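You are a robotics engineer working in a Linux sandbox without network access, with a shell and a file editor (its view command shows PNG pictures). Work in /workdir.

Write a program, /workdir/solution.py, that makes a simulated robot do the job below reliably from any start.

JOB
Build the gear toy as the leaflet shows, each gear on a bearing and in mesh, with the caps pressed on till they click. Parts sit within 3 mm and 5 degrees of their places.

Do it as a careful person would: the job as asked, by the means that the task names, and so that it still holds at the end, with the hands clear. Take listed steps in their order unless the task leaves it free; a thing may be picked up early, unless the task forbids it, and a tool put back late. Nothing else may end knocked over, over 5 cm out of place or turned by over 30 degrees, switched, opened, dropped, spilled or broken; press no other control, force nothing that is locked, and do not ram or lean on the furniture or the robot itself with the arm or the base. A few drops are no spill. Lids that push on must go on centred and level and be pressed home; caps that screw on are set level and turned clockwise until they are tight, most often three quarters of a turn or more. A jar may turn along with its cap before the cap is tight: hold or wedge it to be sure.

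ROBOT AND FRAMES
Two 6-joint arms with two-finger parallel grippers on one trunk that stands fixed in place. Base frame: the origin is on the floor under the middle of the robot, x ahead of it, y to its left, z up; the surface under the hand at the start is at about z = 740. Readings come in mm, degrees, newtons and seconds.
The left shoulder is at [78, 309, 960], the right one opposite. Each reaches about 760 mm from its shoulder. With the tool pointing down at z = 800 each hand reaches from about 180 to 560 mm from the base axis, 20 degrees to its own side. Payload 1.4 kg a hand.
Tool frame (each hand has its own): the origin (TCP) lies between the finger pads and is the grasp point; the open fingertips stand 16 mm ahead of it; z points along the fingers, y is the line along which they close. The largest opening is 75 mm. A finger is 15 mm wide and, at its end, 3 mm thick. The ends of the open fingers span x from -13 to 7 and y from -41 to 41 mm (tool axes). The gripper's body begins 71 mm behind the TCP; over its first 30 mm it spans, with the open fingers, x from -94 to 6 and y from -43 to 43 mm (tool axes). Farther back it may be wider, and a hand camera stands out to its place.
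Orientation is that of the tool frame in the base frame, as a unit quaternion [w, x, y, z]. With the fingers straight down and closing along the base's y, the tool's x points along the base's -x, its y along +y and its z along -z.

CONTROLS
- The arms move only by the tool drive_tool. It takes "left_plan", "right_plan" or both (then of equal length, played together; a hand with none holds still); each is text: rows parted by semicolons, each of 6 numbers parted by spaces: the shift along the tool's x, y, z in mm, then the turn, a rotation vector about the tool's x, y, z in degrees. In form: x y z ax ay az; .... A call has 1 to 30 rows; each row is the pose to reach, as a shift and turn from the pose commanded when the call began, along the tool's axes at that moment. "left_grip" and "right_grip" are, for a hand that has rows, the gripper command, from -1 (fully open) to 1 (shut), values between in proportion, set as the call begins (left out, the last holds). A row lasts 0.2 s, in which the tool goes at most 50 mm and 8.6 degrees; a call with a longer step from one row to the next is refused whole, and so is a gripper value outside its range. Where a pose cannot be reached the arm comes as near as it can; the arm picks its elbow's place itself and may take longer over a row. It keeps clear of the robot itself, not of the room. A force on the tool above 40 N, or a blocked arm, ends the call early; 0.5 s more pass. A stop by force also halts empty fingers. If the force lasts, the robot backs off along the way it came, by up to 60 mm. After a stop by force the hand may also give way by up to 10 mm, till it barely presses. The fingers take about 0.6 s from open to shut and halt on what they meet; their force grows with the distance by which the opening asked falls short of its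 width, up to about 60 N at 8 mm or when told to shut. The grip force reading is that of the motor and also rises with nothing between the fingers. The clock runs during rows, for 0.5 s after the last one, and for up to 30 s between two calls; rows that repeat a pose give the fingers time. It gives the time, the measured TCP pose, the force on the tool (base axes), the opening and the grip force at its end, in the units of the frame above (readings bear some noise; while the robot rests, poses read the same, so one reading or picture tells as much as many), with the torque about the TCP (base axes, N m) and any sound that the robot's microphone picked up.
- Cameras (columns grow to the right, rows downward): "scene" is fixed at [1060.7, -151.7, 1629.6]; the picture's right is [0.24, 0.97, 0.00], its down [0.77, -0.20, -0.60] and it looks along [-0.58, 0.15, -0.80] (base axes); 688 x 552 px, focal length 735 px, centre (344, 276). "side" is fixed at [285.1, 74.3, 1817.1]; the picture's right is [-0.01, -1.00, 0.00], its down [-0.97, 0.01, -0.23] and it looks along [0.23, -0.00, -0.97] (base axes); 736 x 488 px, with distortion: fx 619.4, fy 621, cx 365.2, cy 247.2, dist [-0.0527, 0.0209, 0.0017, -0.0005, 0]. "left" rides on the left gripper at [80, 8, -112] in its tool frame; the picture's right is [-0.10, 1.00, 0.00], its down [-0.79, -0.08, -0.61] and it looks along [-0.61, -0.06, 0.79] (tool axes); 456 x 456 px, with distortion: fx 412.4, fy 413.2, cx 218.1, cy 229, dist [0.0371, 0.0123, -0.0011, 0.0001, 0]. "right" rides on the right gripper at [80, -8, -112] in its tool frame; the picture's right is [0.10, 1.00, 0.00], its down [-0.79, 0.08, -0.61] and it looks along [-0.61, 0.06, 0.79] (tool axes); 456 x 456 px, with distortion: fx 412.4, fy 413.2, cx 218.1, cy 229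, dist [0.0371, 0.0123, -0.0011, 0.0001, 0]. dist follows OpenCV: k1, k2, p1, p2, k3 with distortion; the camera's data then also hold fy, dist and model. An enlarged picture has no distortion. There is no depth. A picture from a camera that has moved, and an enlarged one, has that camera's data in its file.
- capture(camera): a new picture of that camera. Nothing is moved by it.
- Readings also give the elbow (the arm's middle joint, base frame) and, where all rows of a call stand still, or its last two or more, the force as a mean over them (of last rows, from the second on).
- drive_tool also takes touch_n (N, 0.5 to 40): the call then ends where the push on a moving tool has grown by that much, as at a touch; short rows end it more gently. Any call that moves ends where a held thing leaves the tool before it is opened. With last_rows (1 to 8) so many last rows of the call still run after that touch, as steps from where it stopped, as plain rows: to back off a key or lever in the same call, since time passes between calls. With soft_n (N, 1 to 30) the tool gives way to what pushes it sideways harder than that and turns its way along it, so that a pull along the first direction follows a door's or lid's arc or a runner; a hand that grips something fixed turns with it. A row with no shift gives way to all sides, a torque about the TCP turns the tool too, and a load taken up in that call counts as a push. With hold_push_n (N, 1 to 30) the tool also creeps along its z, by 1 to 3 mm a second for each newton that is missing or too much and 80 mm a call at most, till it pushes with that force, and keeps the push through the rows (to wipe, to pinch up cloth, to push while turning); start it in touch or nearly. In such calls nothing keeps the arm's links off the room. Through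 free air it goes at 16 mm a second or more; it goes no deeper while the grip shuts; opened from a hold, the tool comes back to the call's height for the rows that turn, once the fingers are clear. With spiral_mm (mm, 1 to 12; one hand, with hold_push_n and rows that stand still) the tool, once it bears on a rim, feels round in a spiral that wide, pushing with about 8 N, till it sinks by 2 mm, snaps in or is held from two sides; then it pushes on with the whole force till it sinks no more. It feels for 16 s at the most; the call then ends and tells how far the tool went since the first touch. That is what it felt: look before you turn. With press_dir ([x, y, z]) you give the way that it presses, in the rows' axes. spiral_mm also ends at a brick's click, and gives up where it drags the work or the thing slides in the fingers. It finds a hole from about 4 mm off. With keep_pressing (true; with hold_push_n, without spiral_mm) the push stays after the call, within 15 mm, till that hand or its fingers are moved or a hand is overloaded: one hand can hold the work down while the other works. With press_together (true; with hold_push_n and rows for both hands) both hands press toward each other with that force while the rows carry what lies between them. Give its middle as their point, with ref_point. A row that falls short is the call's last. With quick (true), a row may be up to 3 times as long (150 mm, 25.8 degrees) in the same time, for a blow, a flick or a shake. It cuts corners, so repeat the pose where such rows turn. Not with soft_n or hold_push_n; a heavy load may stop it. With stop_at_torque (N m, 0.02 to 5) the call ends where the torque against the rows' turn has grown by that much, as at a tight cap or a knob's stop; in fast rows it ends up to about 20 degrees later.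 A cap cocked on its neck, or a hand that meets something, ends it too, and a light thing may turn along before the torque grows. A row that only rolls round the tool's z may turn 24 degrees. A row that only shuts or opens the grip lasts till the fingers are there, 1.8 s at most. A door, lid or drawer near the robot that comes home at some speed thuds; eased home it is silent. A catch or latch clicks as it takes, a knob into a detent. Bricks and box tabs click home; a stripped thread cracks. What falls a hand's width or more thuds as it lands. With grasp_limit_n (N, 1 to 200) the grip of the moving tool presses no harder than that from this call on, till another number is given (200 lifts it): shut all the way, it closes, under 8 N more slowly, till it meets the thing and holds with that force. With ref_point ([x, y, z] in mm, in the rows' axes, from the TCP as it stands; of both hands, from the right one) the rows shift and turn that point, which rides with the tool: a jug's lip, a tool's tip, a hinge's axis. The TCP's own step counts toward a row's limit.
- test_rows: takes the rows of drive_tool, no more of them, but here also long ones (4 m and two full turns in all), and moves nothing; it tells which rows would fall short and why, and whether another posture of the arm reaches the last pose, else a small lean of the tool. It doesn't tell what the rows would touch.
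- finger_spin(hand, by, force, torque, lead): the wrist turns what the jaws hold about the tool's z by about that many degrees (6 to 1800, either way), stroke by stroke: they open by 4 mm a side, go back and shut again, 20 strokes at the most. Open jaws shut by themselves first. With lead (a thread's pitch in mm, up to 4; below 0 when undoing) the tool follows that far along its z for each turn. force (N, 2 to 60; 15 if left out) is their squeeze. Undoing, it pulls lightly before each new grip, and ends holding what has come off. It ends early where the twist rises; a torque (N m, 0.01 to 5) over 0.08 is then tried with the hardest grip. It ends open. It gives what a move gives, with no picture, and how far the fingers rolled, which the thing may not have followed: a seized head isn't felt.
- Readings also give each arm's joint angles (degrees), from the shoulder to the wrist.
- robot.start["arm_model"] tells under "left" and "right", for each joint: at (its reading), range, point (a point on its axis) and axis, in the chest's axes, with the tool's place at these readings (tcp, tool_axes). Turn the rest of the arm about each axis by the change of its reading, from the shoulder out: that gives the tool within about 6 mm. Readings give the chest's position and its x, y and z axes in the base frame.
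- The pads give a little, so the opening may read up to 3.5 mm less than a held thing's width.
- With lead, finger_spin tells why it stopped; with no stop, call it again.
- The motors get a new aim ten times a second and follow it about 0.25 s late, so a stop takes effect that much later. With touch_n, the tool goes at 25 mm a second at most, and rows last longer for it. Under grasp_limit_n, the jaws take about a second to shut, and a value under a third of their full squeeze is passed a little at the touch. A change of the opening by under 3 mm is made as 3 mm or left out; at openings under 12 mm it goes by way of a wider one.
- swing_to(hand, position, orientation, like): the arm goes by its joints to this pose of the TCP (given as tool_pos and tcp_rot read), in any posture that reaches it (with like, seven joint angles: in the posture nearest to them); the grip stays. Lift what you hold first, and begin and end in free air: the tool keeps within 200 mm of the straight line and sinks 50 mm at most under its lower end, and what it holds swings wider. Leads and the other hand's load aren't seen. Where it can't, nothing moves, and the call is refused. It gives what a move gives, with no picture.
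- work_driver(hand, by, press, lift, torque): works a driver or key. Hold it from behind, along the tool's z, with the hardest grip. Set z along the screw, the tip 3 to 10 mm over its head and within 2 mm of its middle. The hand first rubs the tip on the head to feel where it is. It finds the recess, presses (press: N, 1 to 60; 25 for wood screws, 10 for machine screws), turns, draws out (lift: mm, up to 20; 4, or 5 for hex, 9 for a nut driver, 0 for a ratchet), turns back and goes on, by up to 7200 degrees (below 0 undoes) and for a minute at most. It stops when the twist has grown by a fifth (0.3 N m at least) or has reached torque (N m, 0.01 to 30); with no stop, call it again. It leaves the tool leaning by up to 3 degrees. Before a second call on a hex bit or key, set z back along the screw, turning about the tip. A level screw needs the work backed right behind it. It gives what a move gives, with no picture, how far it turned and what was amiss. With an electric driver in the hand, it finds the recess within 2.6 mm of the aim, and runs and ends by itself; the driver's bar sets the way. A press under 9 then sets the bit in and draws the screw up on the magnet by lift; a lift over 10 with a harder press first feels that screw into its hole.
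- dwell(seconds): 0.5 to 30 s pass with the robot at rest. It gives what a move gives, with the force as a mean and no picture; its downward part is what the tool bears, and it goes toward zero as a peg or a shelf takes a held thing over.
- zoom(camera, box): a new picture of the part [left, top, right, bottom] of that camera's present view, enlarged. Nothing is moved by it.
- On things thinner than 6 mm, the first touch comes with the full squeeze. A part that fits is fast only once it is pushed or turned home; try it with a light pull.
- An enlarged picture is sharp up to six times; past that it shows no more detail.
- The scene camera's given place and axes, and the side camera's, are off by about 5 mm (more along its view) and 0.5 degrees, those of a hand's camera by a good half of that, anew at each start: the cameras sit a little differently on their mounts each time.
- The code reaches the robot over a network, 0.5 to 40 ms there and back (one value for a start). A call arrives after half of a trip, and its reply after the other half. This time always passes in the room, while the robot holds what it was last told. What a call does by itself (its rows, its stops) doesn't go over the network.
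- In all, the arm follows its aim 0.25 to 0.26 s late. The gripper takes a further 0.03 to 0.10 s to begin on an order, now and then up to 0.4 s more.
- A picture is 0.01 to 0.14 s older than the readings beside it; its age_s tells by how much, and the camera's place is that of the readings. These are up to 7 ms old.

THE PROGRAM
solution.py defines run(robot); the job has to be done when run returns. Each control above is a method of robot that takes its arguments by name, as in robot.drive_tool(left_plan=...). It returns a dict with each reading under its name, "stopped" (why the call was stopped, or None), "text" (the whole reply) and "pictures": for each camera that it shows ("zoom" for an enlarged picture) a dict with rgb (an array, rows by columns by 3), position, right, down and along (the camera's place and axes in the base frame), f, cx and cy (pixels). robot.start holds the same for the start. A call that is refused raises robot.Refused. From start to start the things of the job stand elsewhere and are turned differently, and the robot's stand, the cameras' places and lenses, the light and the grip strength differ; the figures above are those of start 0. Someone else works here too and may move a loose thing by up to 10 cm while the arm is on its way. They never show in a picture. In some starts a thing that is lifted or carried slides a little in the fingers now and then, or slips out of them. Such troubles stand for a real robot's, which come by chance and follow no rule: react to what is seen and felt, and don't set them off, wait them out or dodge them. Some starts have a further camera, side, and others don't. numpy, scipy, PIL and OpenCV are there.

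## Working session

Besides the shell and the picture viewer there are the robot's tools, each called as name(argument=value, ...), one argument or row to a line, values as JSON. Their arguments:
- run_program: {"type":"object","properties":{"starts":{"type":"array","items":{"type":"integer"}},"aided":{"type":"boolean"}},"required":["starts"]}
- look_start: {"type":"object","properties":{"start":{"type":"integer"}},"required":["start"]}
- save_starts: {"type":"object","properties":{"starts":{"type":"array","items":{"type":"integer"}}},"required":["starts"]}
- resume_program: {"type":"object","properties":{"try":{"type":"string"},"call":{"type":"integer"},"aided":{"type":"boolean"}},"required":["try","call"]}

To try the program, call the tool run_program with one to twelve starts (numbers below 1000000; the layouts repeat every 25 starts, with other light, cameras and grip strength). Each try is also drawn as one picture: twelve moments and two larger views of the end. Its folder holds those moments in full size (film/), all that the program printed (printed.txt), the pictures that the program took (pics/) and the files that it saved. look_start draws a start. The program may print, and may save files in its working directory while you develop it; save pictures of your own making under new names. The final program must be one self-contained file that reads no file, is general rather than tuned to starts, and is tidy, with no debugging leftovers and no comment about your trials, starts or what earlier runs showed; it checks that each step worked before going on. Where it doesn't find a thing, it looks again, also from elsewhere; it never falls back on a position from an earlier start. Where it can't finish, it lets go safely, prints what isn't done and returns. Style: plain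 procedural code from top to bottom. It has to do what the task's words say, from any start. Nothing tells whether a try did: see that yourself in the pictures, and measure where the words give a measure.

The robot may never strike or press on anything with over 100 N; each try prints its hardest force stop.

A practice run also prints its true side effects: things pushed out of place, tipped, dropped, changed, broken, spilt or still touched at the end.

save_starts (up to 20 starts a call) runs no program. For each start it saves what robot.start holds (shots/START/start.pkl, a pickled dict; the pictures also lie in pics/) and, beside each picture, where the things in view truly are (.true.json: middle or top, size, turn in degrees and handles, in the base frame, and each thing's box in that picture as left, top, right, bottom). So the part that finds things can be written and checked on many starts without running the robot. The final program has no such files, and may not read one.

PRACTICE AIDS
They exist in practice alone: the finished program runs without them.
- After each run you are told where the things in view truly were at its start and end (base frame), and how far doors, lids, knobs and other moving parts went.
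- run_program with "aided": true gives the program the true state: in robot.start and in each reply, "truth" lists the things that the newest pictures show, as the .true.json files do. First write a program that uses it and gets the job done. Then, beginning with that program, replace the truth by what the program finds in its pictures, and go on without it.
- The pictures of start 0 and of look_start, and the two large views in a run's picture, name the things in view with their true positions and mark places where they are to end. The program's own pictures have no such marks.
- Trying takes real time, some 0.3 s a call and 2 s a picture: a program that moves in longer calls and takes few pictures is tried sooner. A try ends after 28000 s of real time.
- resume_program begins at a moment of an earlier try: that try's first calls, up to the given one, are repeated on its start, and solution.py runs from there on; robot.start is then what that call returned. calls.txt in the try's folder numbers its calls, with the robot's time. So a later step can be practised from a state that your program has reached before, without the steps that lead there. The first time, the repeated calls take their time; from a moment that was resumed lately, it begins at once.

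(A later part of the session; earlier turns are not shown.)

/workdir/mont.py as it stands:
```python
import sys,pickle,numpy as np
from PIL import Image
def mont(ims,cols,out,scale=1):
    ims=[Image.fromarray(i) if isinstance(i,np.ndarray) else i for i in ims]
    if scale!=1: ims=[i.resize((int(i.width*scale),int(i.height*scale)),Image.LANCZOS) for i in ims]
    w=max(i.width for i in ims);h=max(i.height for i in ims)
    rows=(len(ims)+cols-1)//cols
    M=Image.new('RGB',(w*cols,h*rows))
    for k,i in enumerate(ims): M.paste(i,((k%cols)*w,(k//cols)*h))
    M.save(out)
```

View /workdir/m1.png

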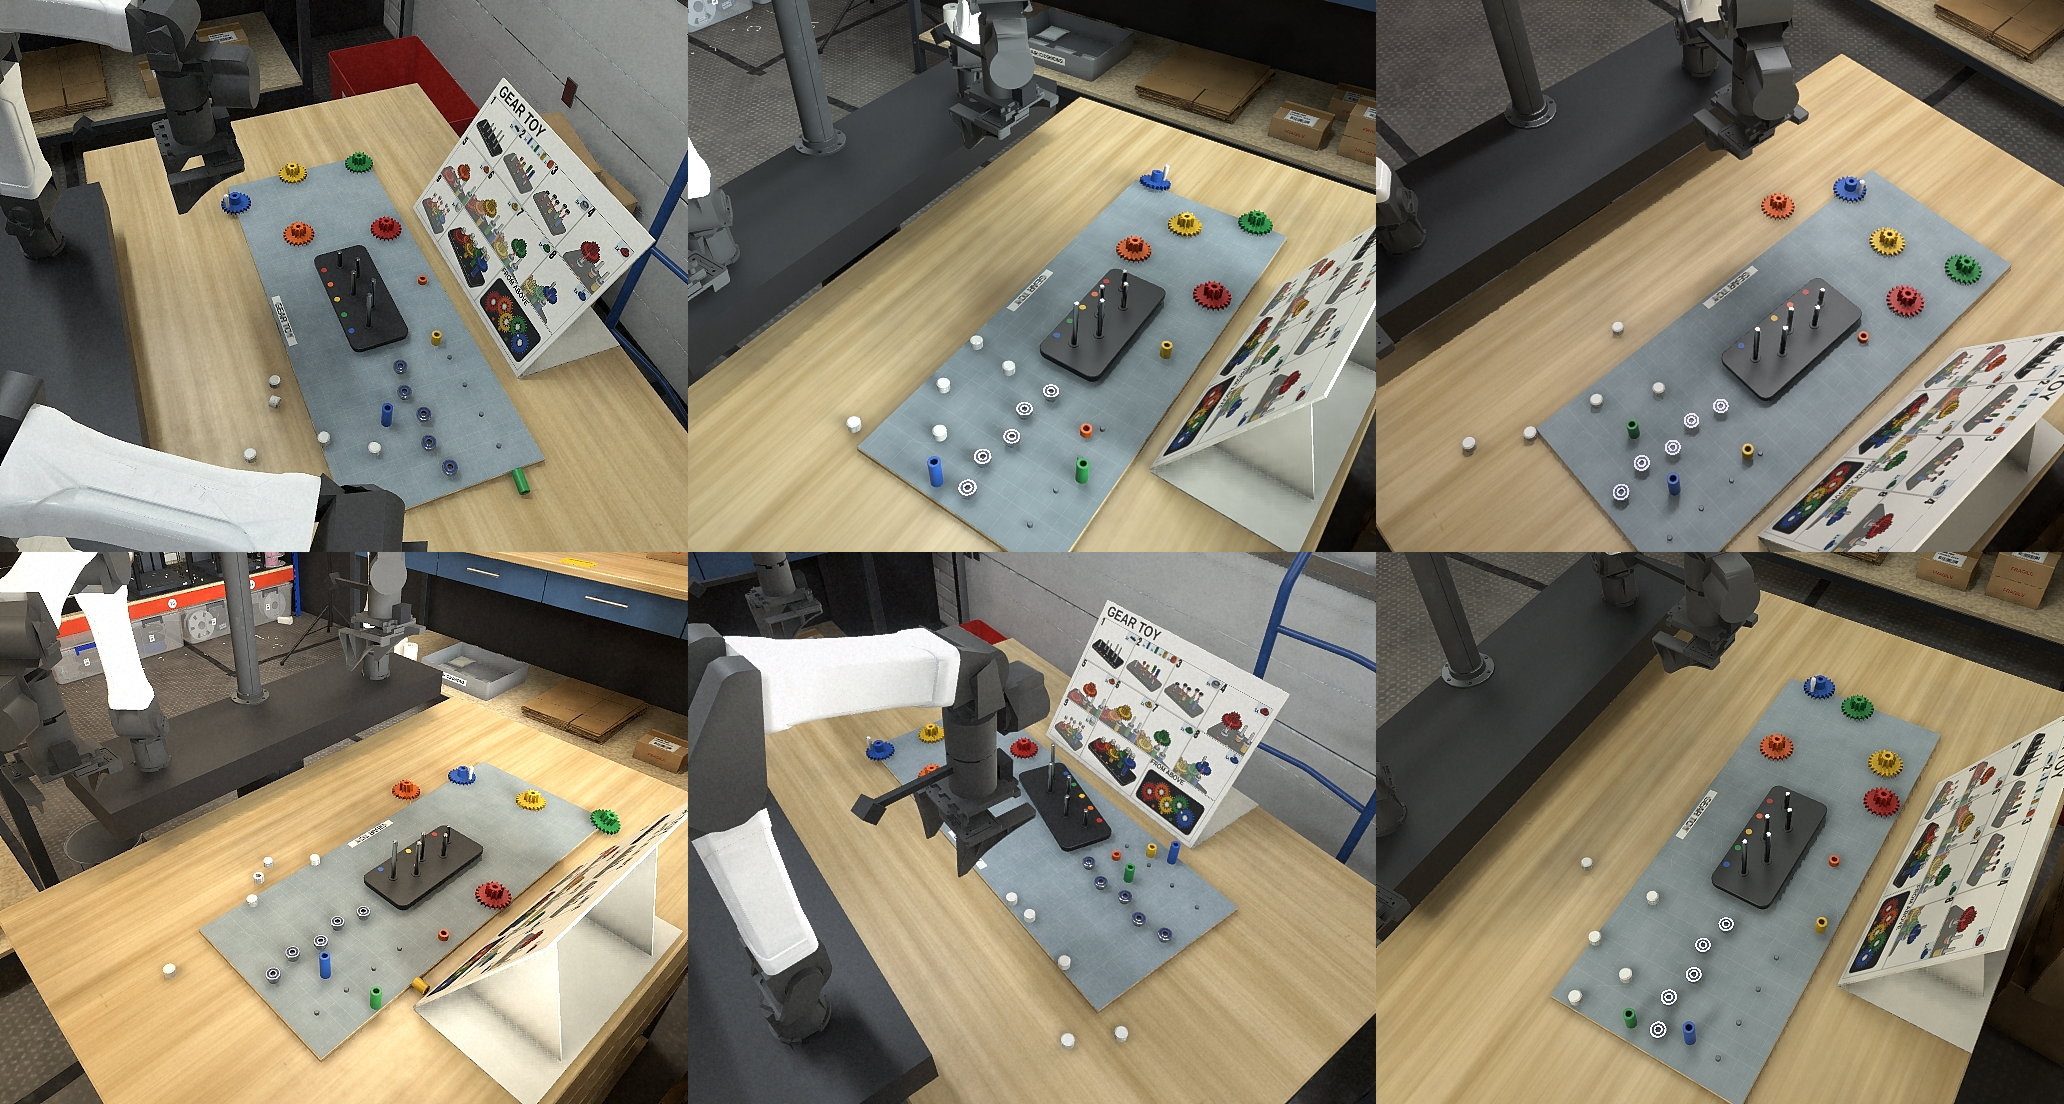

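View /workdir/m2.png

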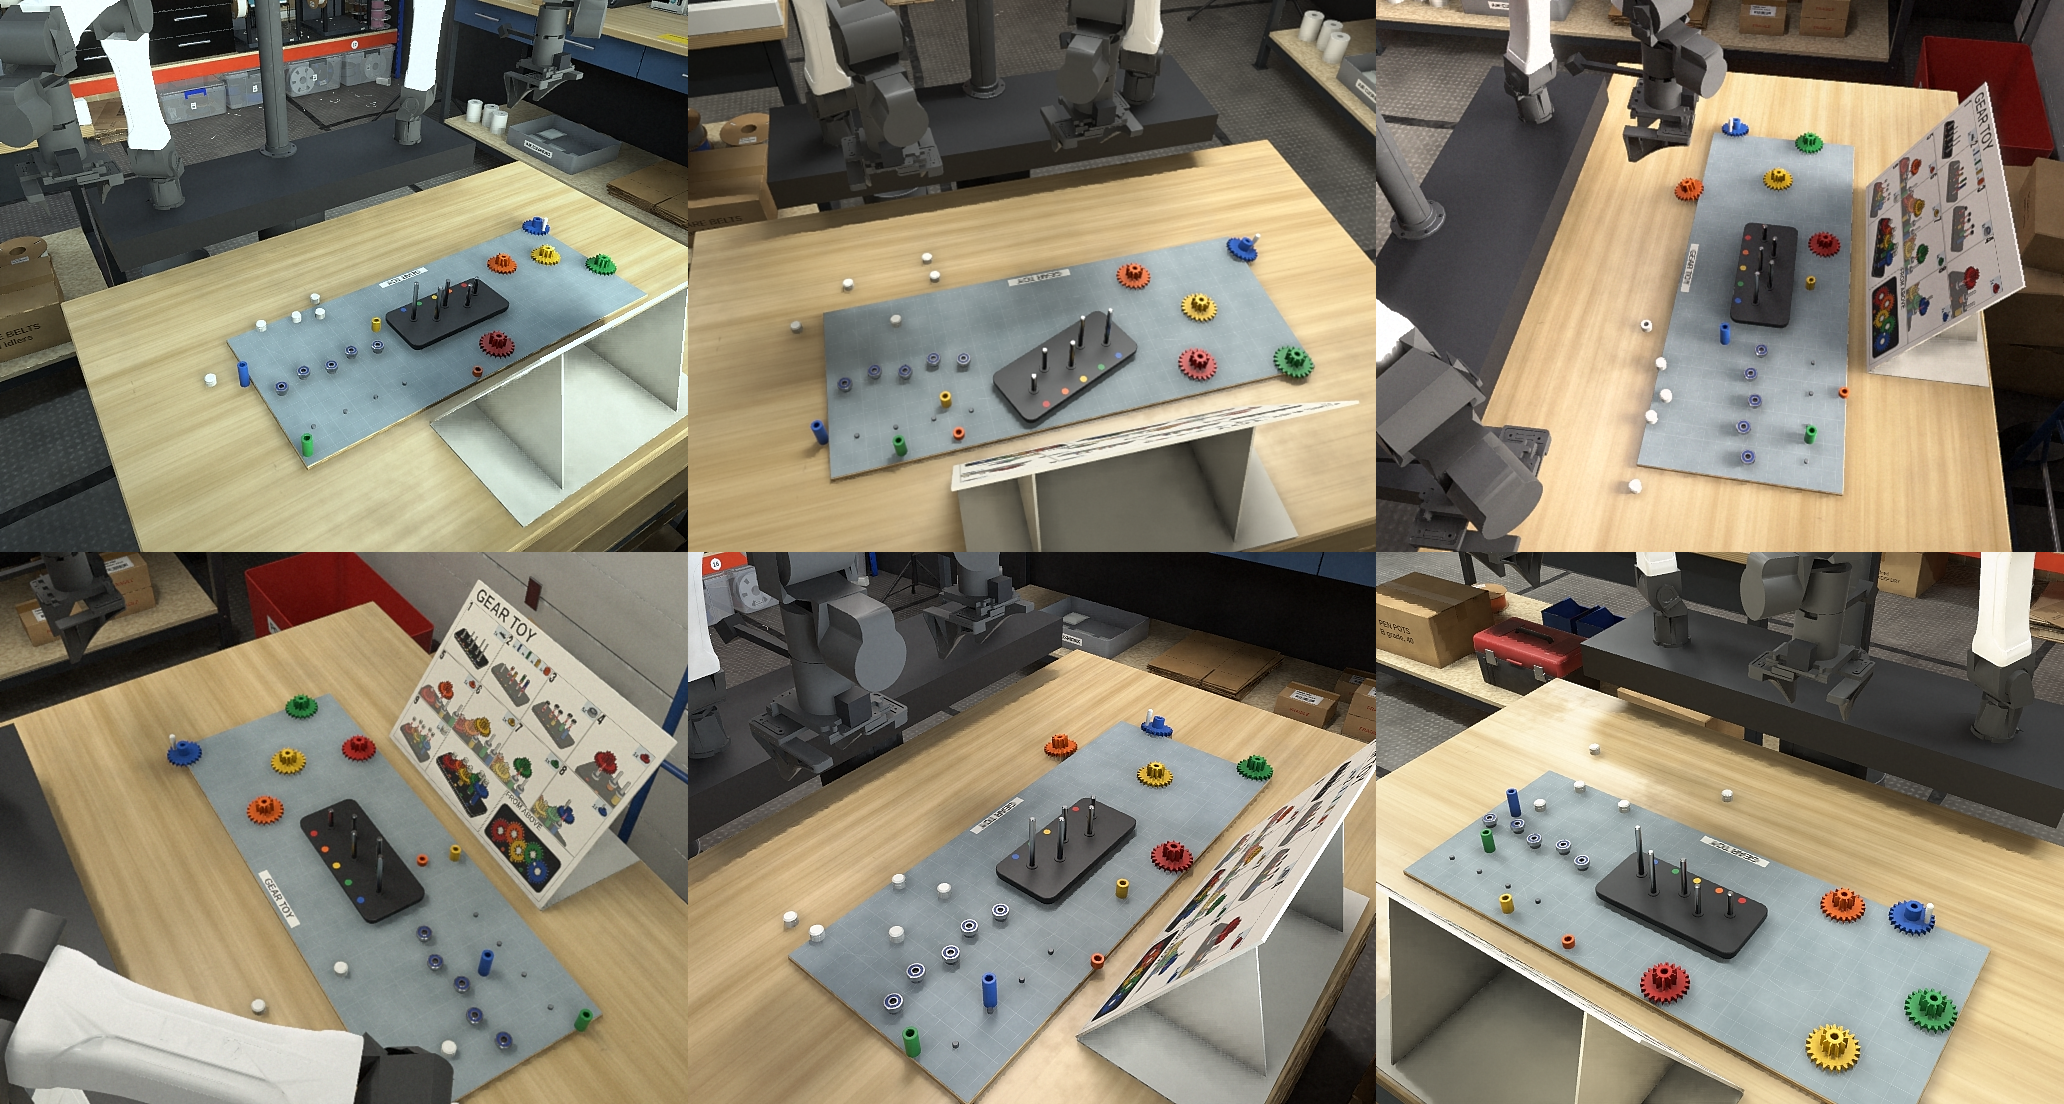

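```bash
cd /workdir; python3 -c "
import json,glob
for i in range(13):
    d={}
    for f in glob.glob(f'shots/{i}/pics/*.true.json'):
        for t in json.load(open(f))['things']:
            d[(t['name'],tuple(t['centre']))]=t
    print('---',i)
    for t in sorted(d.values(),key=lambda t:t['name']):
        if t['name']=='skate bearing' and t['tilt']==0: continue
        print('  ',t['name'][:12],[int(x) for x in t['centre']],[int(x) for x in t['size']],t['yaw'],t['tilt'],t['foot_top_z'],{k:v for k,v in t.items() if k not in ('name','centre','size','yaw','tilt','foot_top_z','box')} or '')
    print('   bearings',[[int(x) for x in t['centre']] for t in d.values() if t['name']=='skate bearing'])
"
```

```text
--- 0
   axle cap [418, -144, 756] [18, 18, 14] 6.0 0 [749.0, 763.0] 
   axle spacer [638, 36, 754] [16, 16, 11] -97.0 0 [749.0, 760.0] 
   axle spacer [679, -16, 760] [16, 16, 22] -139.0 0 [749.0, 771.0] 
   axle spacer [499, -339, 765] [16, 16, 33] -53.0 0 [749.0, 782.0] 
   axle spacer [682, -301, 771] [16, 16, 44] 97.0 0 [749.0, 793.0] 
   crank gear [414, 289, 768] [59, 59, 38] -106.0 0 [749.0, 787.0] 
   double gear [569, 154, 762] [59, 59, 26] 170.0 0 [749.0, 775.0] 
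   double gear [417, 180, 762] [59, 59, 26] -9.0 0 [749.0, 775.0] 
   double gear [540, 240, 762] [59, 59, 26] -16.0 0 [749.0, 775.0] 
   double gear [673, 305, 762] [59, 59, 26] -134.0 0 [749.0, 775.0] 
   gear toy bas [560, -14, 798] [216, 96, 98] 91.0 0 [749.0, 847.0] 
   bearings [[550, -160, 760], [538, -205, 760], [550, -250, 760], [538, -295, 760], [550, -340, 760]]
--- 1
   axle cap [349, -49, 749] [18, 18, 14] 50.0 90 [738.0, 759.0] 
   axle spacer [662, 97, 754] [16, 16, 11] -70.0 0 [749.0, 760.0] 
   axle spacer [629, -30, 760] [16, 16, 22] -124.0 0 [749.0, 771.0] 
   axle spacer [642, -289, 748] [16, 16, 33] -9.0 90 [738.0, 758.0] 
   axle spacer [498, -139, 771] [16, 16, 44] 126.0 0 [749.0, 793.0] 
   crank gear [397, 408, 768] [59, 59, 38] -156.0 0 [749.0, 787.0] 
   double gear [650, 240, 762] [59, 59, 26] 13.0 0 [749.0, 775.0] 
   double gear [489, 283, 762] [59, 59, 26] 120.0 0 [749.0, 775.0] 
   double gear [529, 456, 762] [59, 59, 26] -91.0 0 [749.0, 775.0] 
   double gear [670, 441, 762] [59, 59, 26] -116.0 0 [749.0, 775.0] 
   gear toy bas [542, 99, 798] [216, 96, 98] -90.0 0 [749.0, 847.0] 
   bearings [[552, -61, 760], [540, -106, 760], [553, -151, 760], [541, -196, 760], [553, -241, 760]]
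--- 2
   axle cap [475, -155, 756] [18, 18, 14] 129.0 0 [749.0, 763.0] 
   axle spacer [620, -182, 754] [16, 16, 11] 1.0 0 [749.0, 760.0] 
   axle spacer [642, 0, 760] [16, 16, 22] -135.0 0 [749.0, 771.0] 
   axle spacer [651, -242, 765] [16, 16, 33] 99.0 0 [749.0, 782.0] 
   axle spacer [508, -349, 771] [16, 16, 44] 20.0 0 [749.0, 793.0] 
   crank gear [427, 381, 766] [59, 59, 38] 63.0 14 [738.0, 794.0] 
   double gear [647, 149, 762] [59, 59, 26] 5.0 0 [749.0, 775.0] 
   double gear [492, 177, 762] [59, 59, 26] 37.0 0 [749.0, 775.0] 
   double gear [533, 287, 762] [59, 59, 26] 74.0 0 [749.0, 775.0] 
   double gear [632, 364, 762] [59, 59, 26] -43.0 0 [749.0, 775.0] 
   gear toy bas [540, 0, 798] [216, 96, 98] -90.0 0 [749.0, 847.0] 
   bearings [[550, -160, 760], [538, -205, 760], [550, -250, 760], [538, -295, 760], [550, -340, 760]]
--- 3
   axle cap [340, -131, 747] [18, 18, 14] 152.0 0 [740.0, 754.0] 
   axle spacer [613, 129, 754] [16, 16, 11] -115.0 0 [749.0, 760.0] 
   axle spacer [624, -129, 760] [16, 16, 22] -156.0 0 [749.0, 771.0] 
   axle spacer [493, -223, 765] [16, 16, 33] -25.0 0 [749.0, 782.0] 
   axle spacer [592, -234, 771] [16, 16, 44] -49.0 0 [749.0, 793.0] 
   crank gear [398, 349, 768] [59, 59, 38] 10.0 0 [749.0, 787.0] 
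   double gear [615, 230, 762] [59, 59, 26] -90.0 0 [749.0, 775.0] 
   double gear [333, 233, 753] [59, 59, 26] -54.0 0 [740.0, 766.0] 
   double gear [520, 303, 762] [59, 59, 26] -51.0 0 [749.0, 775.0] 
   double gear [641, 349, 762] [59, 59, 26] -46.0 0 [749.0, 775.0] 
   gear toy bas [540, 50, 798] [216, 96, 98] -90.0 0 [749.0, 847.0] 
   bearings [[550, -110, 760], [538, -155, 760], [550, -200, 760], [538, -245, 760], [550, -290, 760]]
--- 4
   axle cap [336, -243, 747] [18, 18, 14] 69.0 0 [740.0, 754.0] 
   axle spacer [665, -148, 754] [16, 16, 11] -30.0 0 [749.0, 760.0] 
   axle spacer [701, -240, 748] [16, 16, 22] -90.0 90 [736.0, 759.0] 
   axle spacer [680, -311, 765] [16, 16, 33] -15.0 0 [749.0, 782.0] 
   axle spacer [594, -329, 771] [16, 16, 44] 8.0 0 [749.0, 793.0] 
   crank gear [402, 227, 768] [59, 59, 38] 6.0 0 [749.0, 787.0] 
   double gear [665, -20, 762] [59, 59, 26] 2.0 0 [749.0, 775.0] 
   double gear [349, 109, 753] [59, 59, 26] 168.0 0 [740.0, 766.0] 
   double gear [555, 257, 762] [59, 59, 26] 77.0 0 [749.0, 775.0] 
   double gear [694, 305, 761] [59, 59, 26] -13.0 18 [738.0, 784.0] 
   gear toy bas [540, -50, 798] [216, 96, 98] -90.0 0 [749.0, 847.0] 
   bearings [[550, -210, 760], [538, -255, 760], [550, -300, 760], [538, -345, 760], [550, -390, 760]]
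--- 5
   axle cap [402, -242, 756] [18, 18, 14] 87.0 0 [749.0, 763.0] 
   axle spacer [602, -273, 754] [16, 16, 11] -73.0 0 [749.0, 760.0] 
   axle spacer [655, -304, 760] [16, 16, 22] -171.0 0 [749.0, 771.0] 
   axle spacer [586, -321, 765] [16, 16, 33] -97.0 0 [749.0, 782.0] 
   axle spacer [674, -336, 771] [16, 16, 44] -79.0 0 [749.0, 793.0] 
   crank gear [400, 240, 768] [59, 59, 38] 135.0 0 [749.0, 787.0] 
   double gear [647, 65, 762] [59, 59, 26] 75.0 0 [749.0, 775.0] 
   double gear [450, 104, 762] [59, 59, 26] 66.0 0 [749.0, 775.0] 
   double gear [516, 226, 762] [59, 59, 26] 142.0 0 [749.0, 775.0] 
   double gear [649, 182, 762] [59, 59, 26] -49.0 0 [749.0, 775.0] 
   gear toy bas [605, -119, 798] [216, 96, 98] 77.0 0 [749.0, 847.0] 
   bearings [[550, -260, 760], [538, -305, 760], [550, -350, 760], [538, -395, 760], [550, -440, 760]]
--- 6
   axle cap [431, -172, 756] [18, 18, 14] 32.0 0 [749.0, 763.0] 
   axle spacer [638, 23, 754] [16, 16, 11] 152.0 0 [749.0, 760.0] 
   axle spacer [669, -92, 760] [16, 16, 22] 171.0 0 [749.0, 771.0] 
   axle spacer [510, -346, 765] [16, 16, 33] 163.0 0 [749.0, 782.0] 
   axle spacer [590, -326, 771] [16, 16, 44] 135.0 0 [749.0, 793.0] 
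   crank gear [451, 367, 768] [59, 59, 38] -111.0 0 [749.0, 787.0] 
   double gear [657, 169, 762] [59, 59, 26] 97.0 0 [749.0, 775.0] 
   double gear [451, 192, 762] [59, 59, 26] 122.0 0 [749.0, 775.0] 
   double gear [631, 250, 762] [59, 59, 26] -96.0 0 [749.0, 775.0] 
   double gear [535, 352, 762] [59, 59, 26] 88.0 0 [749.0, 775.0] 
   gear toy bas [540, 0, 798] [216, 96, 98] -90.0 0 [749.0, 847.0] 
   bearings [[550, -160, 760], [538, -205, 760], [550, -250, 760], [538, -295, 760], [550, -340, 760]]
--- 7
   axle cap [421, -150, 756] [18, 18, 14] -90.0 0 [749.0, 763.0] 
   axle spacer [678, -1, 754] [16, 16, 11] 144.0 0 [749.0, 760.0] 
   axle spacer [503, -82, 760] [16, 16, 22] -1.0 0 [749.0, 771.0] 
   axle spacer [669, -308, 765] [16, 16, 33] 167.0 0 [749.0, 782.0] 
   axle spacer [495, -330, 762] [16, 16, 44] -88.0 0 [740.0, 784.0] 
   crank gear [410, 409, 768] [59, 59, 38] 1.0 0 [749.0, 787.0] 
   double gear [647, 70, 762] [59, 59, 26] -46.0 0 [749.0, 775.0] 
   double gear [478, 242, 762] [59, 59, 26] -152.0 0 [749.0, 775.0] 
   double gear [502, 341, 762] [59, 59, 26] 175.0 0 [749.0, 775.0] 
   double gear [584, 412, 762] [59, 59, 26] 162.0 0 [749.0, 775.0] 
   gear toy bas [540, 50, 798] [216, 96, 98] -90.0 0 [749.0, 847.0] 
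   bearings [[550, -110, 760], [538, -155, 760], [550, -200, 760], [538, -245, 760], [550, -290, 760]]
--- 8
   axle cap [308, -184, 747] [18, 18, 14] -156.0 0 [740.0, 754.0] 
   axle spacer [670, -189, 754] [16, 16, 11] -95.0 0 [749.0, 760.0] 
   axle spacer [614, -198, 760] [16, 16, 22] -65.0 0 [749.0, 771.0] 
   axle spacer [674, -271, 765] [16, 16, 33] -130.0 0 [749.0, 782.0] 
   axle spacer [624, -378, 762] [16, 16, 44] -171.0 0 [740.0, 784.0] 
   crank gear [432, 378, 766] [59, 59, 38] 102.0 16 [739.0, 794.0] 
   double gear [644, 190, 762] [59, 59, 26] -117.0 0 [749.0, 775.0] 
   double gear [446, 159, 762] [59, 59, 26] 4.0 0 [749.0, 775.0] 
   double gear [540, 240, 762] [59, 59, 26] -16.0 0 [749.0, 775.0] 
   double gear [677, 336, 762] [59, 59, 26] 134.0 0 [749.0, 775.0] 
   gear toy bas [596, -8, 798] [216, 96, 98] 113.0 0 [749.0, 847.0] 
   bearings [[550, -160, 760], [538, -205, 760], [550, -250, 760], [538, -295, 760], [550, -340, 760]]
--- 9
   axle cap [353, -83, 747] [18, 18, 14] 45.0 180 [740.0, 754.0] 
   axle spacer [685, -163, 754] [16, 16, 11] 49.0 0 [749.0, 760.0] 
   axle spacer [620, 37, 760] [16, 16, 22] 126.0 0 [749.0, 771.0] 
   axle spacer [637, -245, 765] [16, 16, 33] 9.0 0 [749.0, 782.0] 
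   axle spacer [488, -94, 771] [16, 16, 44] 176.0 0 [749.0, 793.0] 
   crank gear [435, 437, 765] [59, 59, 38] -117.0 12 [738.0, 792.0] 
   double gear [640, 134, 762] [59, 59, 26] -100.0 0 [749.0, 775.0] 
   double gear [367, 241, 758] [59, 59, 26] -113.0 10 [738.0, 778.0] 
   double gear [540, 290, 762] [59, 59, 26] -16.0 0 [749.0, 775.0] 
   double gear [595, 407, 762] [59, 59, 26] -31.0 0 [749.0, 775.0] 
   gear toy bas [540, 50, 798] [216, 96, 98] -90.0 0 [749.0, 847.0] 
   bearings [[550, -110, 760], [538, -155, 760], [550, -200, 760], [538, -245, 760], [550, -290, 760]]
--- 10
   axle cap [424, -150, 756] [18, 18, 14] 159.0 0 [749.0, 763.0] 
   axle spacer [620, -48, 754] [16, 16, 11] 149.0 0 [749.0, 760.0] 
   axle spacer [668, -64, 760] [16, 16, 22] 151.0 0 [749.0, 771.0] 
   axle spacer [652, -369, 765] [16, 16, 33] -46.0 0 [749.0, 782.0] 
   axle spacer [591, -244, 771] [16, 16, 44] 52.0 0 [749.0, 793.0] 
   crank gear [395, 345, 768] [59, 59, 38] 122.0 0 [749.0, 787.0] 
   double gear [659, 209, 762] [59, 59, 26] -75.0 0 [749.0, 775.0] 
   double gear [459, 160, 762] [59, 59, 26] 175.0 0 [749.0, 775.0] 
   double gear [540, 240, 762] [59, 59, 26] -16.0 0 [749.0, 775.0] 
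   double gear [623, 353, 762] [59, 59, 26] 156.0 0 [749.0, 775.0] 
   gear toy bas [540, 0, 798] [216, 96, 98] -90.0 0 [749.0, 847.0] 
   bearings [[550, -160, 760], [538, -205, 760], [550, -250, 760], [538, -295, 760], [550, -340, 760]]
--- 11
   axle cap [404, -251, 756] [18, 18, 14] -121.0 0 [749.0, 763.0] 
   axle spacer [689, -194, 754] [16, 16, 11] -151.0 0 [749.0, 760.0] 
   axle spacer [647, -76, 760] [16, 16, 22] -57.0 0 [749.0, 771.0] 
   axle spacer [605, -413, 765] [16, 16, 33] 5.0 0 [749.0, 782.0] 
   axle spacer [627, -316, 771] [16, 16, 44] 7.0 0 [749.0, 793.0] 
   crank gear [461, 334, 765] [59, 59, 38] -152.0 13 [738.0, 793.0] 
   double gear [664, 28, 762] [59, 59, 26] 84.0 0 [749.0, 775.0] 
   double gear [360, 168, 757] [59, 59, 26] -55.0 9 [738.0, 777.0] 
   double gear [540, 190, 762] [59, 59, 26] -16.0 0 [749.0, 775.0] 
   double gear [660, 315, 762] [59, 59, 26] -41.0 0 [749.0, 775.0] 
   gear toy bas [540, -50, 798] [216, 96, 98] -90.0 0 [749.0, 847.0] 
   bearings [[550, -210, 760], [538, -255, 760], [550, -300, 760], [538, -345, 760], [550, -390, 760]]
--- 12
   axle cap [411, -145, 756] [18, 18, 14] -41.0 0 [749.0, 763.0] 
   axle spacer [671, -29, 754] [16, 16, 11] -173.0 0 [749.0, 760.0] 
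   axle spacer [667, -138, 760] [16, 16, 22] -28.0 0 [749.0, 771.0] 
   axle spacer [592, -249, 765] [16, 16, 33] -111.0 0 [749.0, 782.0] 
   axle spacer [510, -278, 771] [16, 16, 44] 83.0 0 [749.0, 793.0] 
   crank gear [398, 317, 768] [59, 59, 38] 90.0 0 [749.0, 787.0] 
   double gear [659, 111, 762] [59, 59, 26] 30.0 0 [749.0, 775.0] 
   double gear [426, 232, 762] [59, 59, 26] 109.0 0 [749.0, 775.0] 
   double gear [634, 318, 762] [59, 59, 26] 6.0 0 [749.0, 775.0] 
   double gear [527, 390, 762] [59, 59, 26] -115.0 0 [749.0, 775.0] 
   gear toy bas [540, 50, 798] [216, 96, 98] -90.0 0 [749.0, 847.0] 
   bearings [[550, -110, 760], [538, -155, 760], [550, -200, 760], [538, -245, 760], [550, -290, 760]]
```

```bash
cd /workdir; python3 -c "
from mont import *
S=[pickle.load(open(f'shots/{i}/start.pkl','rb')) for i in range(13)]
mont([s['pictures']['side']['rgb'][60:420] for s in S[1:13]],3,'m1.png',0.9)
"; python3 -c "
import cv2,scipy,numpy,PIL;print(cv2.__version__,scipy.__version__,numpy.__version__,PIL.__version__)"; which gcc g++ cc
```

```text
4.12.0 1.16.1 2.3.5 12.3.0which: no gcc in (/usr/local/sbin:/usr/local/bin:/usr/sbin:/usr/bin:/sbin:/bin)
which: no g++ in (/usr/local/sbin:/usr/local/bin:/usr/sbin:/usr/bin:/sbin:/bin)
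which: no cc in (/usr/local/sbin:/usr/local/bin:/usr/sbin:/usr/bin:/sbin:/bin)
```

View /workdir/m1.png

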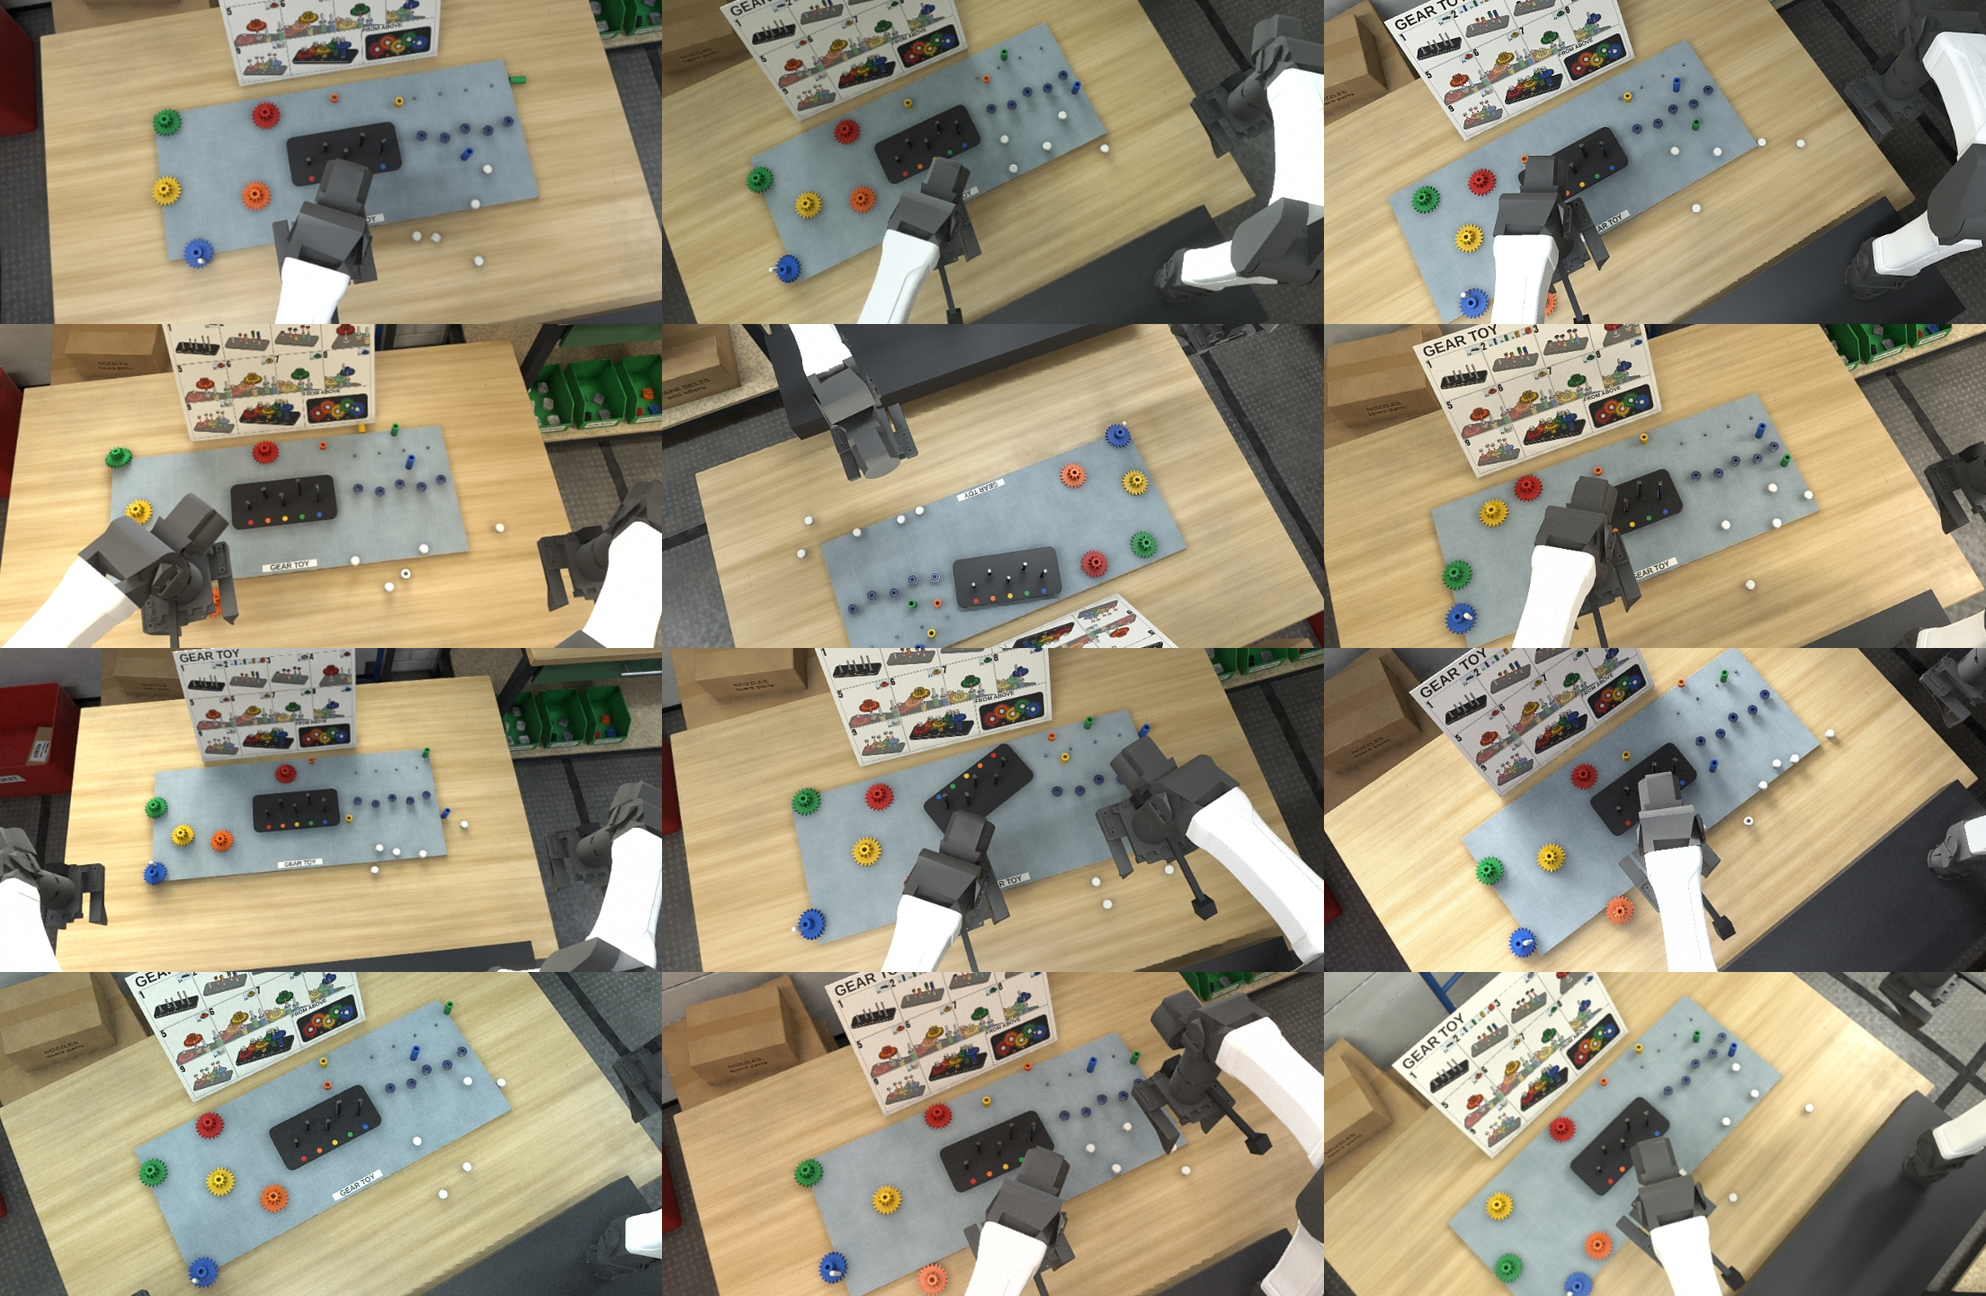

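```bash
cd /workdir; cat > kin.py <<'EOF'
import numpy as np,pickle
from scipy.spatial.transform import Rotation as Rot
def rot(a,deg):
    a=np.asarray(a,float);a=a/np.linalg.norm(a);t=np.radians(deg)
    K=np.array([[0,-a[2],a[1]],[a[2],0,-a[0]],[-a[1],a[0],0]])
    return np.eye(3)+np.sin(t)*K+(1-np.cos(t))*K@K
J=[0,1,3,4,5,6]
class Arm:
    def __init__(s,start,hand):
        m=start['arm_model'][hand]
        s.at=np.array(m['at'])[J];s.rng=np.array(m['range'])[J]
        s.pt=np.array(m['point'])[J]+start['chest position'];s.ax=np.array(m['axis'])[J]
        s.tcp=np.array(m['tcp'])+start['chest position'];s.R0=np.array(m['tool_axes']).T
        s.R0=Rot.from_matrix(s.R0).as_matrix()
    def fk(s,q):
        R=np.eye(3);t=np.zeros(3);P=[];A=[]
        for i in range(6):
            P.append(R@s.pt[i]+t);A.append(R@s.ax[i])
            r=rot(s.ax[i],q[i]-s.at[i])
            t=t+R@(s.pt[i]-r@s.pt[i]);R=R@r
        return R@s.tcp+t,R@s.R0,np.array(P),np.array(A)
    def ik(s,p,R,q=None):
        q=s.at.copy() if q is None else np.array(q,float)
        for it in range(60):
            p0,R0,P,A=s.fk(q)
            e=np.r_[p-p0,200*Rot.from_matrix(R@R0.T).as_rotvec()]
            n=np.linalg.norm(e)
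            if n<0.05: break
            Jm=np.r_[np.cross(A,p0-P).T,200*A.T]
            d=np.degrees(np.linalg.solve(Jm.T@Jm+(4+n)*np.eye(6),Jm.T@e))
            d*=min(1,20/np.abs(d).max())
            q=np.clip(q+d,s.rng[:,0],s.rng[:,1])
        return q,n
def ori(yaw,pitch):
    return rot([0,0,1],yaw)@rot([0,1,0],-pitch)@np.diag([-1.,1,-1])
EOF
python3 -c "
from kin import *
s=pickle.load(open('shots/0/start.pkl','rb'))
a=Arm(s,'right')
for k in range(1,5):
    s2=pickle.load(open(f'shots/{k}/start.pkl','rb'))
    p,R,_,_=a.fk(np.array(s2['right_joint angles'])[J]);print(p,s2['right_tool_pos'],Rot.from_matrix(R).as_quat(scalar_first=True).round(3),s2['right_tcp_rot'])
# max radial reach by z, pitch, yaw (relative to radial)
for z in (760,800,860,900):
  print('z',z)
  for pitch in (-10,0,10,15,20,25,30,40,50,60):
    o=[]
    for yaw in (0,30,60,90,115):
        q=a.at;r=300;ok=None
        while r<900:
            q,n=a.ik(np.array([60+r,-300,z]),ori(yaw,pitch),q)
            if n<0.5 and q[2]<160: ok=r
            elif ok: break
            r+=10
        o.append(ok)
    print('  pitch',pitch,o)
"
```

```text
[ 280.22805238 -436.10881964  969.71953067] [280.4, -436.1, 969.8] [-0.003  0.002  1.    -0.004] [-0.003, 0.002, 1.0, -0.003]
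[ 237.53149789 -486.21052975  993.12893608] [237.4, -486.5, 993.0] [-0.     0.002  1.    -0.003] [-0.001, 0.002, 1.0, -0.004]
[ 254.01748775 -471.48247869  968.26367071] [254.1, -471.3, 968.1] [-0.001  0.001  1.    -0.005] [-0.001, 0.001, 1.0, -0.004]
[ 226.79600375 -497.92621115  969.43145624] [226.5, -497.9, 969.4] [-0.001  0.003  1.    -0.004] [-0.002, 0.003, 1.0, -0.004]
z 760
  pitch -10 [450, 460, 480, 520, 560]
  pitch 0 [490, 490, 510, 530, 550]
  pitch 10 [530, 530, 530, 530, 530]
  pitch 15 [550, 550, 540, 530, 520]
  pitch 20 [570, 570, 550, 530, 510]
  pitch 25 [590, 580, 560, 530, None]
  pitch 30 [610, 600, 570, 520, None]
  pitch 40 [650, 640, 590, 520, None]
  pitch 50 [690, 670, 600, 500, None]
  pitch 60 [720, 690, 620, 480, None]
z 800
  pitch -10 [440, 450, 480, 520, 560]
  pitch 0 [480, 490, 500, 520, 540]
  pitch 10 [520, 520, 520, 520, 520]
  pitch 15 [540, 540, 530, 520, 510]
  pitch 20 [570, 560, 550, 520, 500]
  pitch 25 [590, 580, 560, 520, None]
  pitch 30 [610, 600, 570, 520, None]
  pitch 40 [650, 630, 580, 510, None]
  pitch 50 [690, 670, 600, 500, None]
  pitch 60 [720, 690, 620, 470, None]
z 860
  pitch -10 [420, 430, 460, 510, 550]
  pitch 0 [470, 470, 490, 510, 530]
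  pitch 10 [510, 510, 510, 510, 510]
  pitch 15 [530, 530, 520, 510, 490]
  pitch 20 [550, 550, 530, 510, 480]
  pitch 25 [580, 570, 540, 510, None]
  pitch 30 [600, 590, 550, 500, None]
  pitch 40 [640, 620, 570, 490, None]
  pitch 50 [680, 660, 590, 470, None]
  pitch 60 [710, 690, 610, None, None]
z 900
  pitch -10 [390, 400, 440, 490, 530]
  pitch 0 [450, 450, 470, 490, 510]
  pitch 10 [500, 500, 500, 490, 480]
  pitch 15 [520, 520, 510, 490, 470]
  pitch 20 [540, 530, 520, 490, None]
  pitch 25 [560, 550, 530, 480, None]
  pitch 30 [590, 570, 540, 480, None]
  pitch 40 [630, 610, 560, 470, None]
  pitch 50 [670, 650, 580, 450, None]
  pitch 60 [710, 680, 600, None, None]
```

```bash
cd /workdir; cat > solution.py <<'EOF'
import numpy as np,time,os
from scipy.spatial.transform import Rotation as Rot
def rot(a,deg): return Rot.from_rotvec(np.array(a,float)*np.radians(deg)).as_matrix()
def ori(yaw,pitch): return rot([0,0,1],yaw)@rot([0,1,0],-pitch)@np.diag([-1.,1,-1])
def run(robot):
    print(os.getcwd(),os.listdir('.'),os.cpu_count())
    def show(tag,r,t0):
        print('##',tag,round(time.time()-t0,2),list(r['pictures']),r['stopped']);print(r['text'])
    R=ori(30,25)
    t0=time.time();r=robot.swing_to(hand='right',position=[480,-50,900],orientation=list(Rot.from_matrix(R).as_quat(scalar_first=True)));show('swing',r,t0)
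    t0=time.time();r=robot.capture(camera='right');show('cap',r,t0)
    t0=time.time();r=robot.drive_tool(right_plan='0 0 5 0 0 0;0 0 10 0 0 0',right_grip=0.4);show('drive',r,t0)
    t0=time.time();r=robot.drive_tool(right_plan=';'.join(['0 0 0 0 0 0']*30));show('drive30',r,t0)
    t0=time.time();r=robot.zoom(camera='right',box=[150,130,300,280]);show('zoom',r,t0)
    t0=time.time();r=robot.dwell(seconds=1);show('dwell',r,t0)
    t0=time.time();r=robot.test_rows(right_plan='0 0 100 0 0 0;-300 0 100 0 0 0');show('test',r,t0)
    t0=time.time();r=robot.capture(camera='scene');show('cap',r,t0)
    t0=time.time();r=robot.drive_tool(right_plan='0 0 0 0 0 0',right_grip=1);show('drive',r,t0)
    t0=time.time();r=robot.zoom(camera='right',box=[150,130,300,280]);show('zoom',r,t0)
    t0=time.time();x=np.random.rand(1500,1500);x@x;print('cpu',time.time()-t0)
EOF
```

```text
(no output)
```

run_program(
  starts=[0],
)

```text
start 0: the program ran to its end; ended at 11 s after 10 calls; force stops 0; side effects: none; picture: runs/003_start0/film.png
truly, at the start (base frame, mm): gear toy base middle [560.0, -14.0, 798.0], turned 91.0 degrees; skate bearing middle [550.0, -160.0, 760.0], turned -90.0 degrees; double gear middle [569.0, 154.0, 762.0], turned 170.0 degrees; axle spacer middle [638.0, 36.0, 754.0], turned -97.0 degrees; skate bearing middle [538.0, -205.0, 760.0], turned -90.0 degrees; double gear middle [417.0, 180.0, 762.0], turned -9.0 degrees; axle spacer middle [679.0, -16.0, 760.0], turned -139.0 degrees; skate bearing middle [550.0, -250.0, 760.0], turned -90.0 degrees; double gear middle [540.0, 240.0, 762.0], turned -16.0 degrees; axle spacer middle [499.0, -339.0, 765.0], turned -53.0 degrees; skate bearing middle [538.0, -295.0, 760.0],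 turned -90.0 degrees; double gear middle [673.0, 305.0, 762.0], turned -134.0 degrees; axle spacer middle [682.0, -301.0, 771.0], turned 97.0 degrees; skate bearing middle [550.0, -340.0, 760.0], turned -90.0 degrees; crank gear middle [414.0, 289.0, 768.0], turned -106.0 degrees; axle cap middle [418.0, -144.0, 756.0], turned 6.0 degrees
truly, at the end (base frame, mm): gear toy base middle [560.0, -14.0, 798.0], turned 91.0 degrees; skate bearing middle [550.0, -160.0, 760.0], turned -90.0 degrees; double gear middle [569.0, 154.0, 762.0], turned 170.0 degrees; axle spacer middle [638.0, 36.0, 754.0], turned -97.0 degrees; skate bearing middle [538.0, -205.0, 760.0], turned -90.0 degrees; double gear middle [417.0, 180.0, 762.0], turned -9.0 degrees; axle spacer middle [679.0, -16.0, 760.0], turned -139.0 degrees; skate bearing middle [550.0, -250.0, 760.0], turned -90.0 degrees; double gear middle [540.0, 240.0, 762.0], turned -16.0 degrees; axle spacer middle [499.0, -339.0, 765.0], turned -53.0 degrees; skate bearing middle [538.0, -295.0, 760.0], turned -90.0 degrees; double gear middle [673.0, 305.0, 762.0], turned -134.0 degrees; axle spacer middle [682.0, -301.0, 771.0], turned 97.0 degrees; skate bearing middle [550.0, -340.0, 760.0], turned -90.0 degrees; crank gear middle [414.0, 289.0, 768.0], turned -106.0 degrees; axle cap middle [418.0, -144.0, 756.0], turned 6.0 degrees
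os: [482.8, -48.6, 891.6]
right_tcp_rot: [0.208, -0.25, 0.944, 0.058]
right_force: [-0.5, -0.5, 1.0]
right_mean force: [-0.8, -0.45, 0.63]
right_torque: [0.03, -0.01, -0.03]
right_grip_width: 22.1
right_finger_force: 0.0
right_joint angles: [30.7, 37.8, 0.0, 75.2, 42.1, 90.1, 1.0]
right_elbow: [216.0, -207.3, 1169.0]
right joints allow a turn about the tool's z of: [120.0, -120.0]
chest position: [0.0, 0.0, 960.0]
chest axes: [[1.0, 0.0, 0.0], [0.0, 1.0, 0.0], [0.0, 0.0, 1.0]]
## zoom 0.48 ['zoom'] None
3.04 times; it has an f, cx and cy of its own
## dwell 0.75 [] None
t: 10.0
left_tool_pos: [279.5, 432.5, 993.9]
left_tcp_rot: [-0.002, -0.003, 1.0, 0.004]
left_force: [0.3, 0.5, 0.4]
left_mean force: [0.14, 0.12, -0.06]
left_torque: [-0.01, 0.0, 0.0]
left_grip_width: 75.1
left_finger_force: 0.0
left_joint angles: [-26.4, 5.0, 0.0, 96.3, 78.7, 90.6, -26.1]
left_elbow: [98.1, 319.0, 1223.0]
right_tool_pos: [482.8, -48.7, 891.5]
right_tcp_rot: [0.208, -0.25, 0.944, 0.058]
right_force: [-0.4, -0.4, -0.1]
right_mean force: [-0.79, -0.56, 0.69]
right_torque: [0.02, 0.05, 0.01]
right_grip_width: 22.1
right_finger_force: 0.0
right_joint angles: [30.7, 37.8, 0.0, 75.2, 42.1, 90.1, 1.0]
right_elbow: [216.0, -207.3, 1169.0]
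chest position: [0.0, 0.0, 960.0]
chest axes: [[1.0, 0.0, 0.0], [0.0, 1.0, 0.0], [0.0, 0.0, 1.0]]
## test 0.1 [] None
right hand would fall short: row 2 (row 2: the arm can't take that pose from this posture; short by 242.0 mm and 0.0 degrees; no clear posture reaches the last pose from here)
## cap 0.46 ['scene'] None
taken
## drive 0.52 [] None
t: 11.0
left_tool_pos: [279.5, 432.5, 993.9]
left_tcp_rot: [-0.002, -0.003, 1.0, 0.004]
left_force: [0.0, 0.1, -0.3]
left_mean force: [-0.02, 0.13, 0.27]
left_torque: [-0.02, -0.06, -0.04]
left_grip_width: 75.1
left_finger_force: 0.1
left_joint angles: [-26.4, 5.0, 0.0, 96.3, 78.7, 90.6, -26.1]
left_elbow: [98.1, 319.0, 1223.0]
right_tool_pos: [483.9, -48.0, 892.0]
right_tcp_rot: [0.21, -0.252, 0.943, 0.058]
right_force: [1.7, 0.2, 0.7]
right_mean force: [-0.23, 0.26, 0.05]
right_torque: [-0.03, 0.01, 0.01]
right_grip_width: 0.0
right_finger_force: 45.2
right_joint angles: [30.7, 37.8, 0.0, 75.2, 41.9, 90.1, 0.7]
right_elbow: [216.0, -207.3, 1169.0]
right joints allow a turn about the tool's z of: [120.0, -120.0]
chest position: [0.0, 0.0, 960.0]
chest axes: [[1.0, 0.0, 0.0], [0.0, 1.0, 0.0], [0.0, 0.0, 1.0]]
## zoom 0.34 ['zoom'] None
3.04 times; it has an f, cx and cy of its own
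cpu 0.22063398361206055
```

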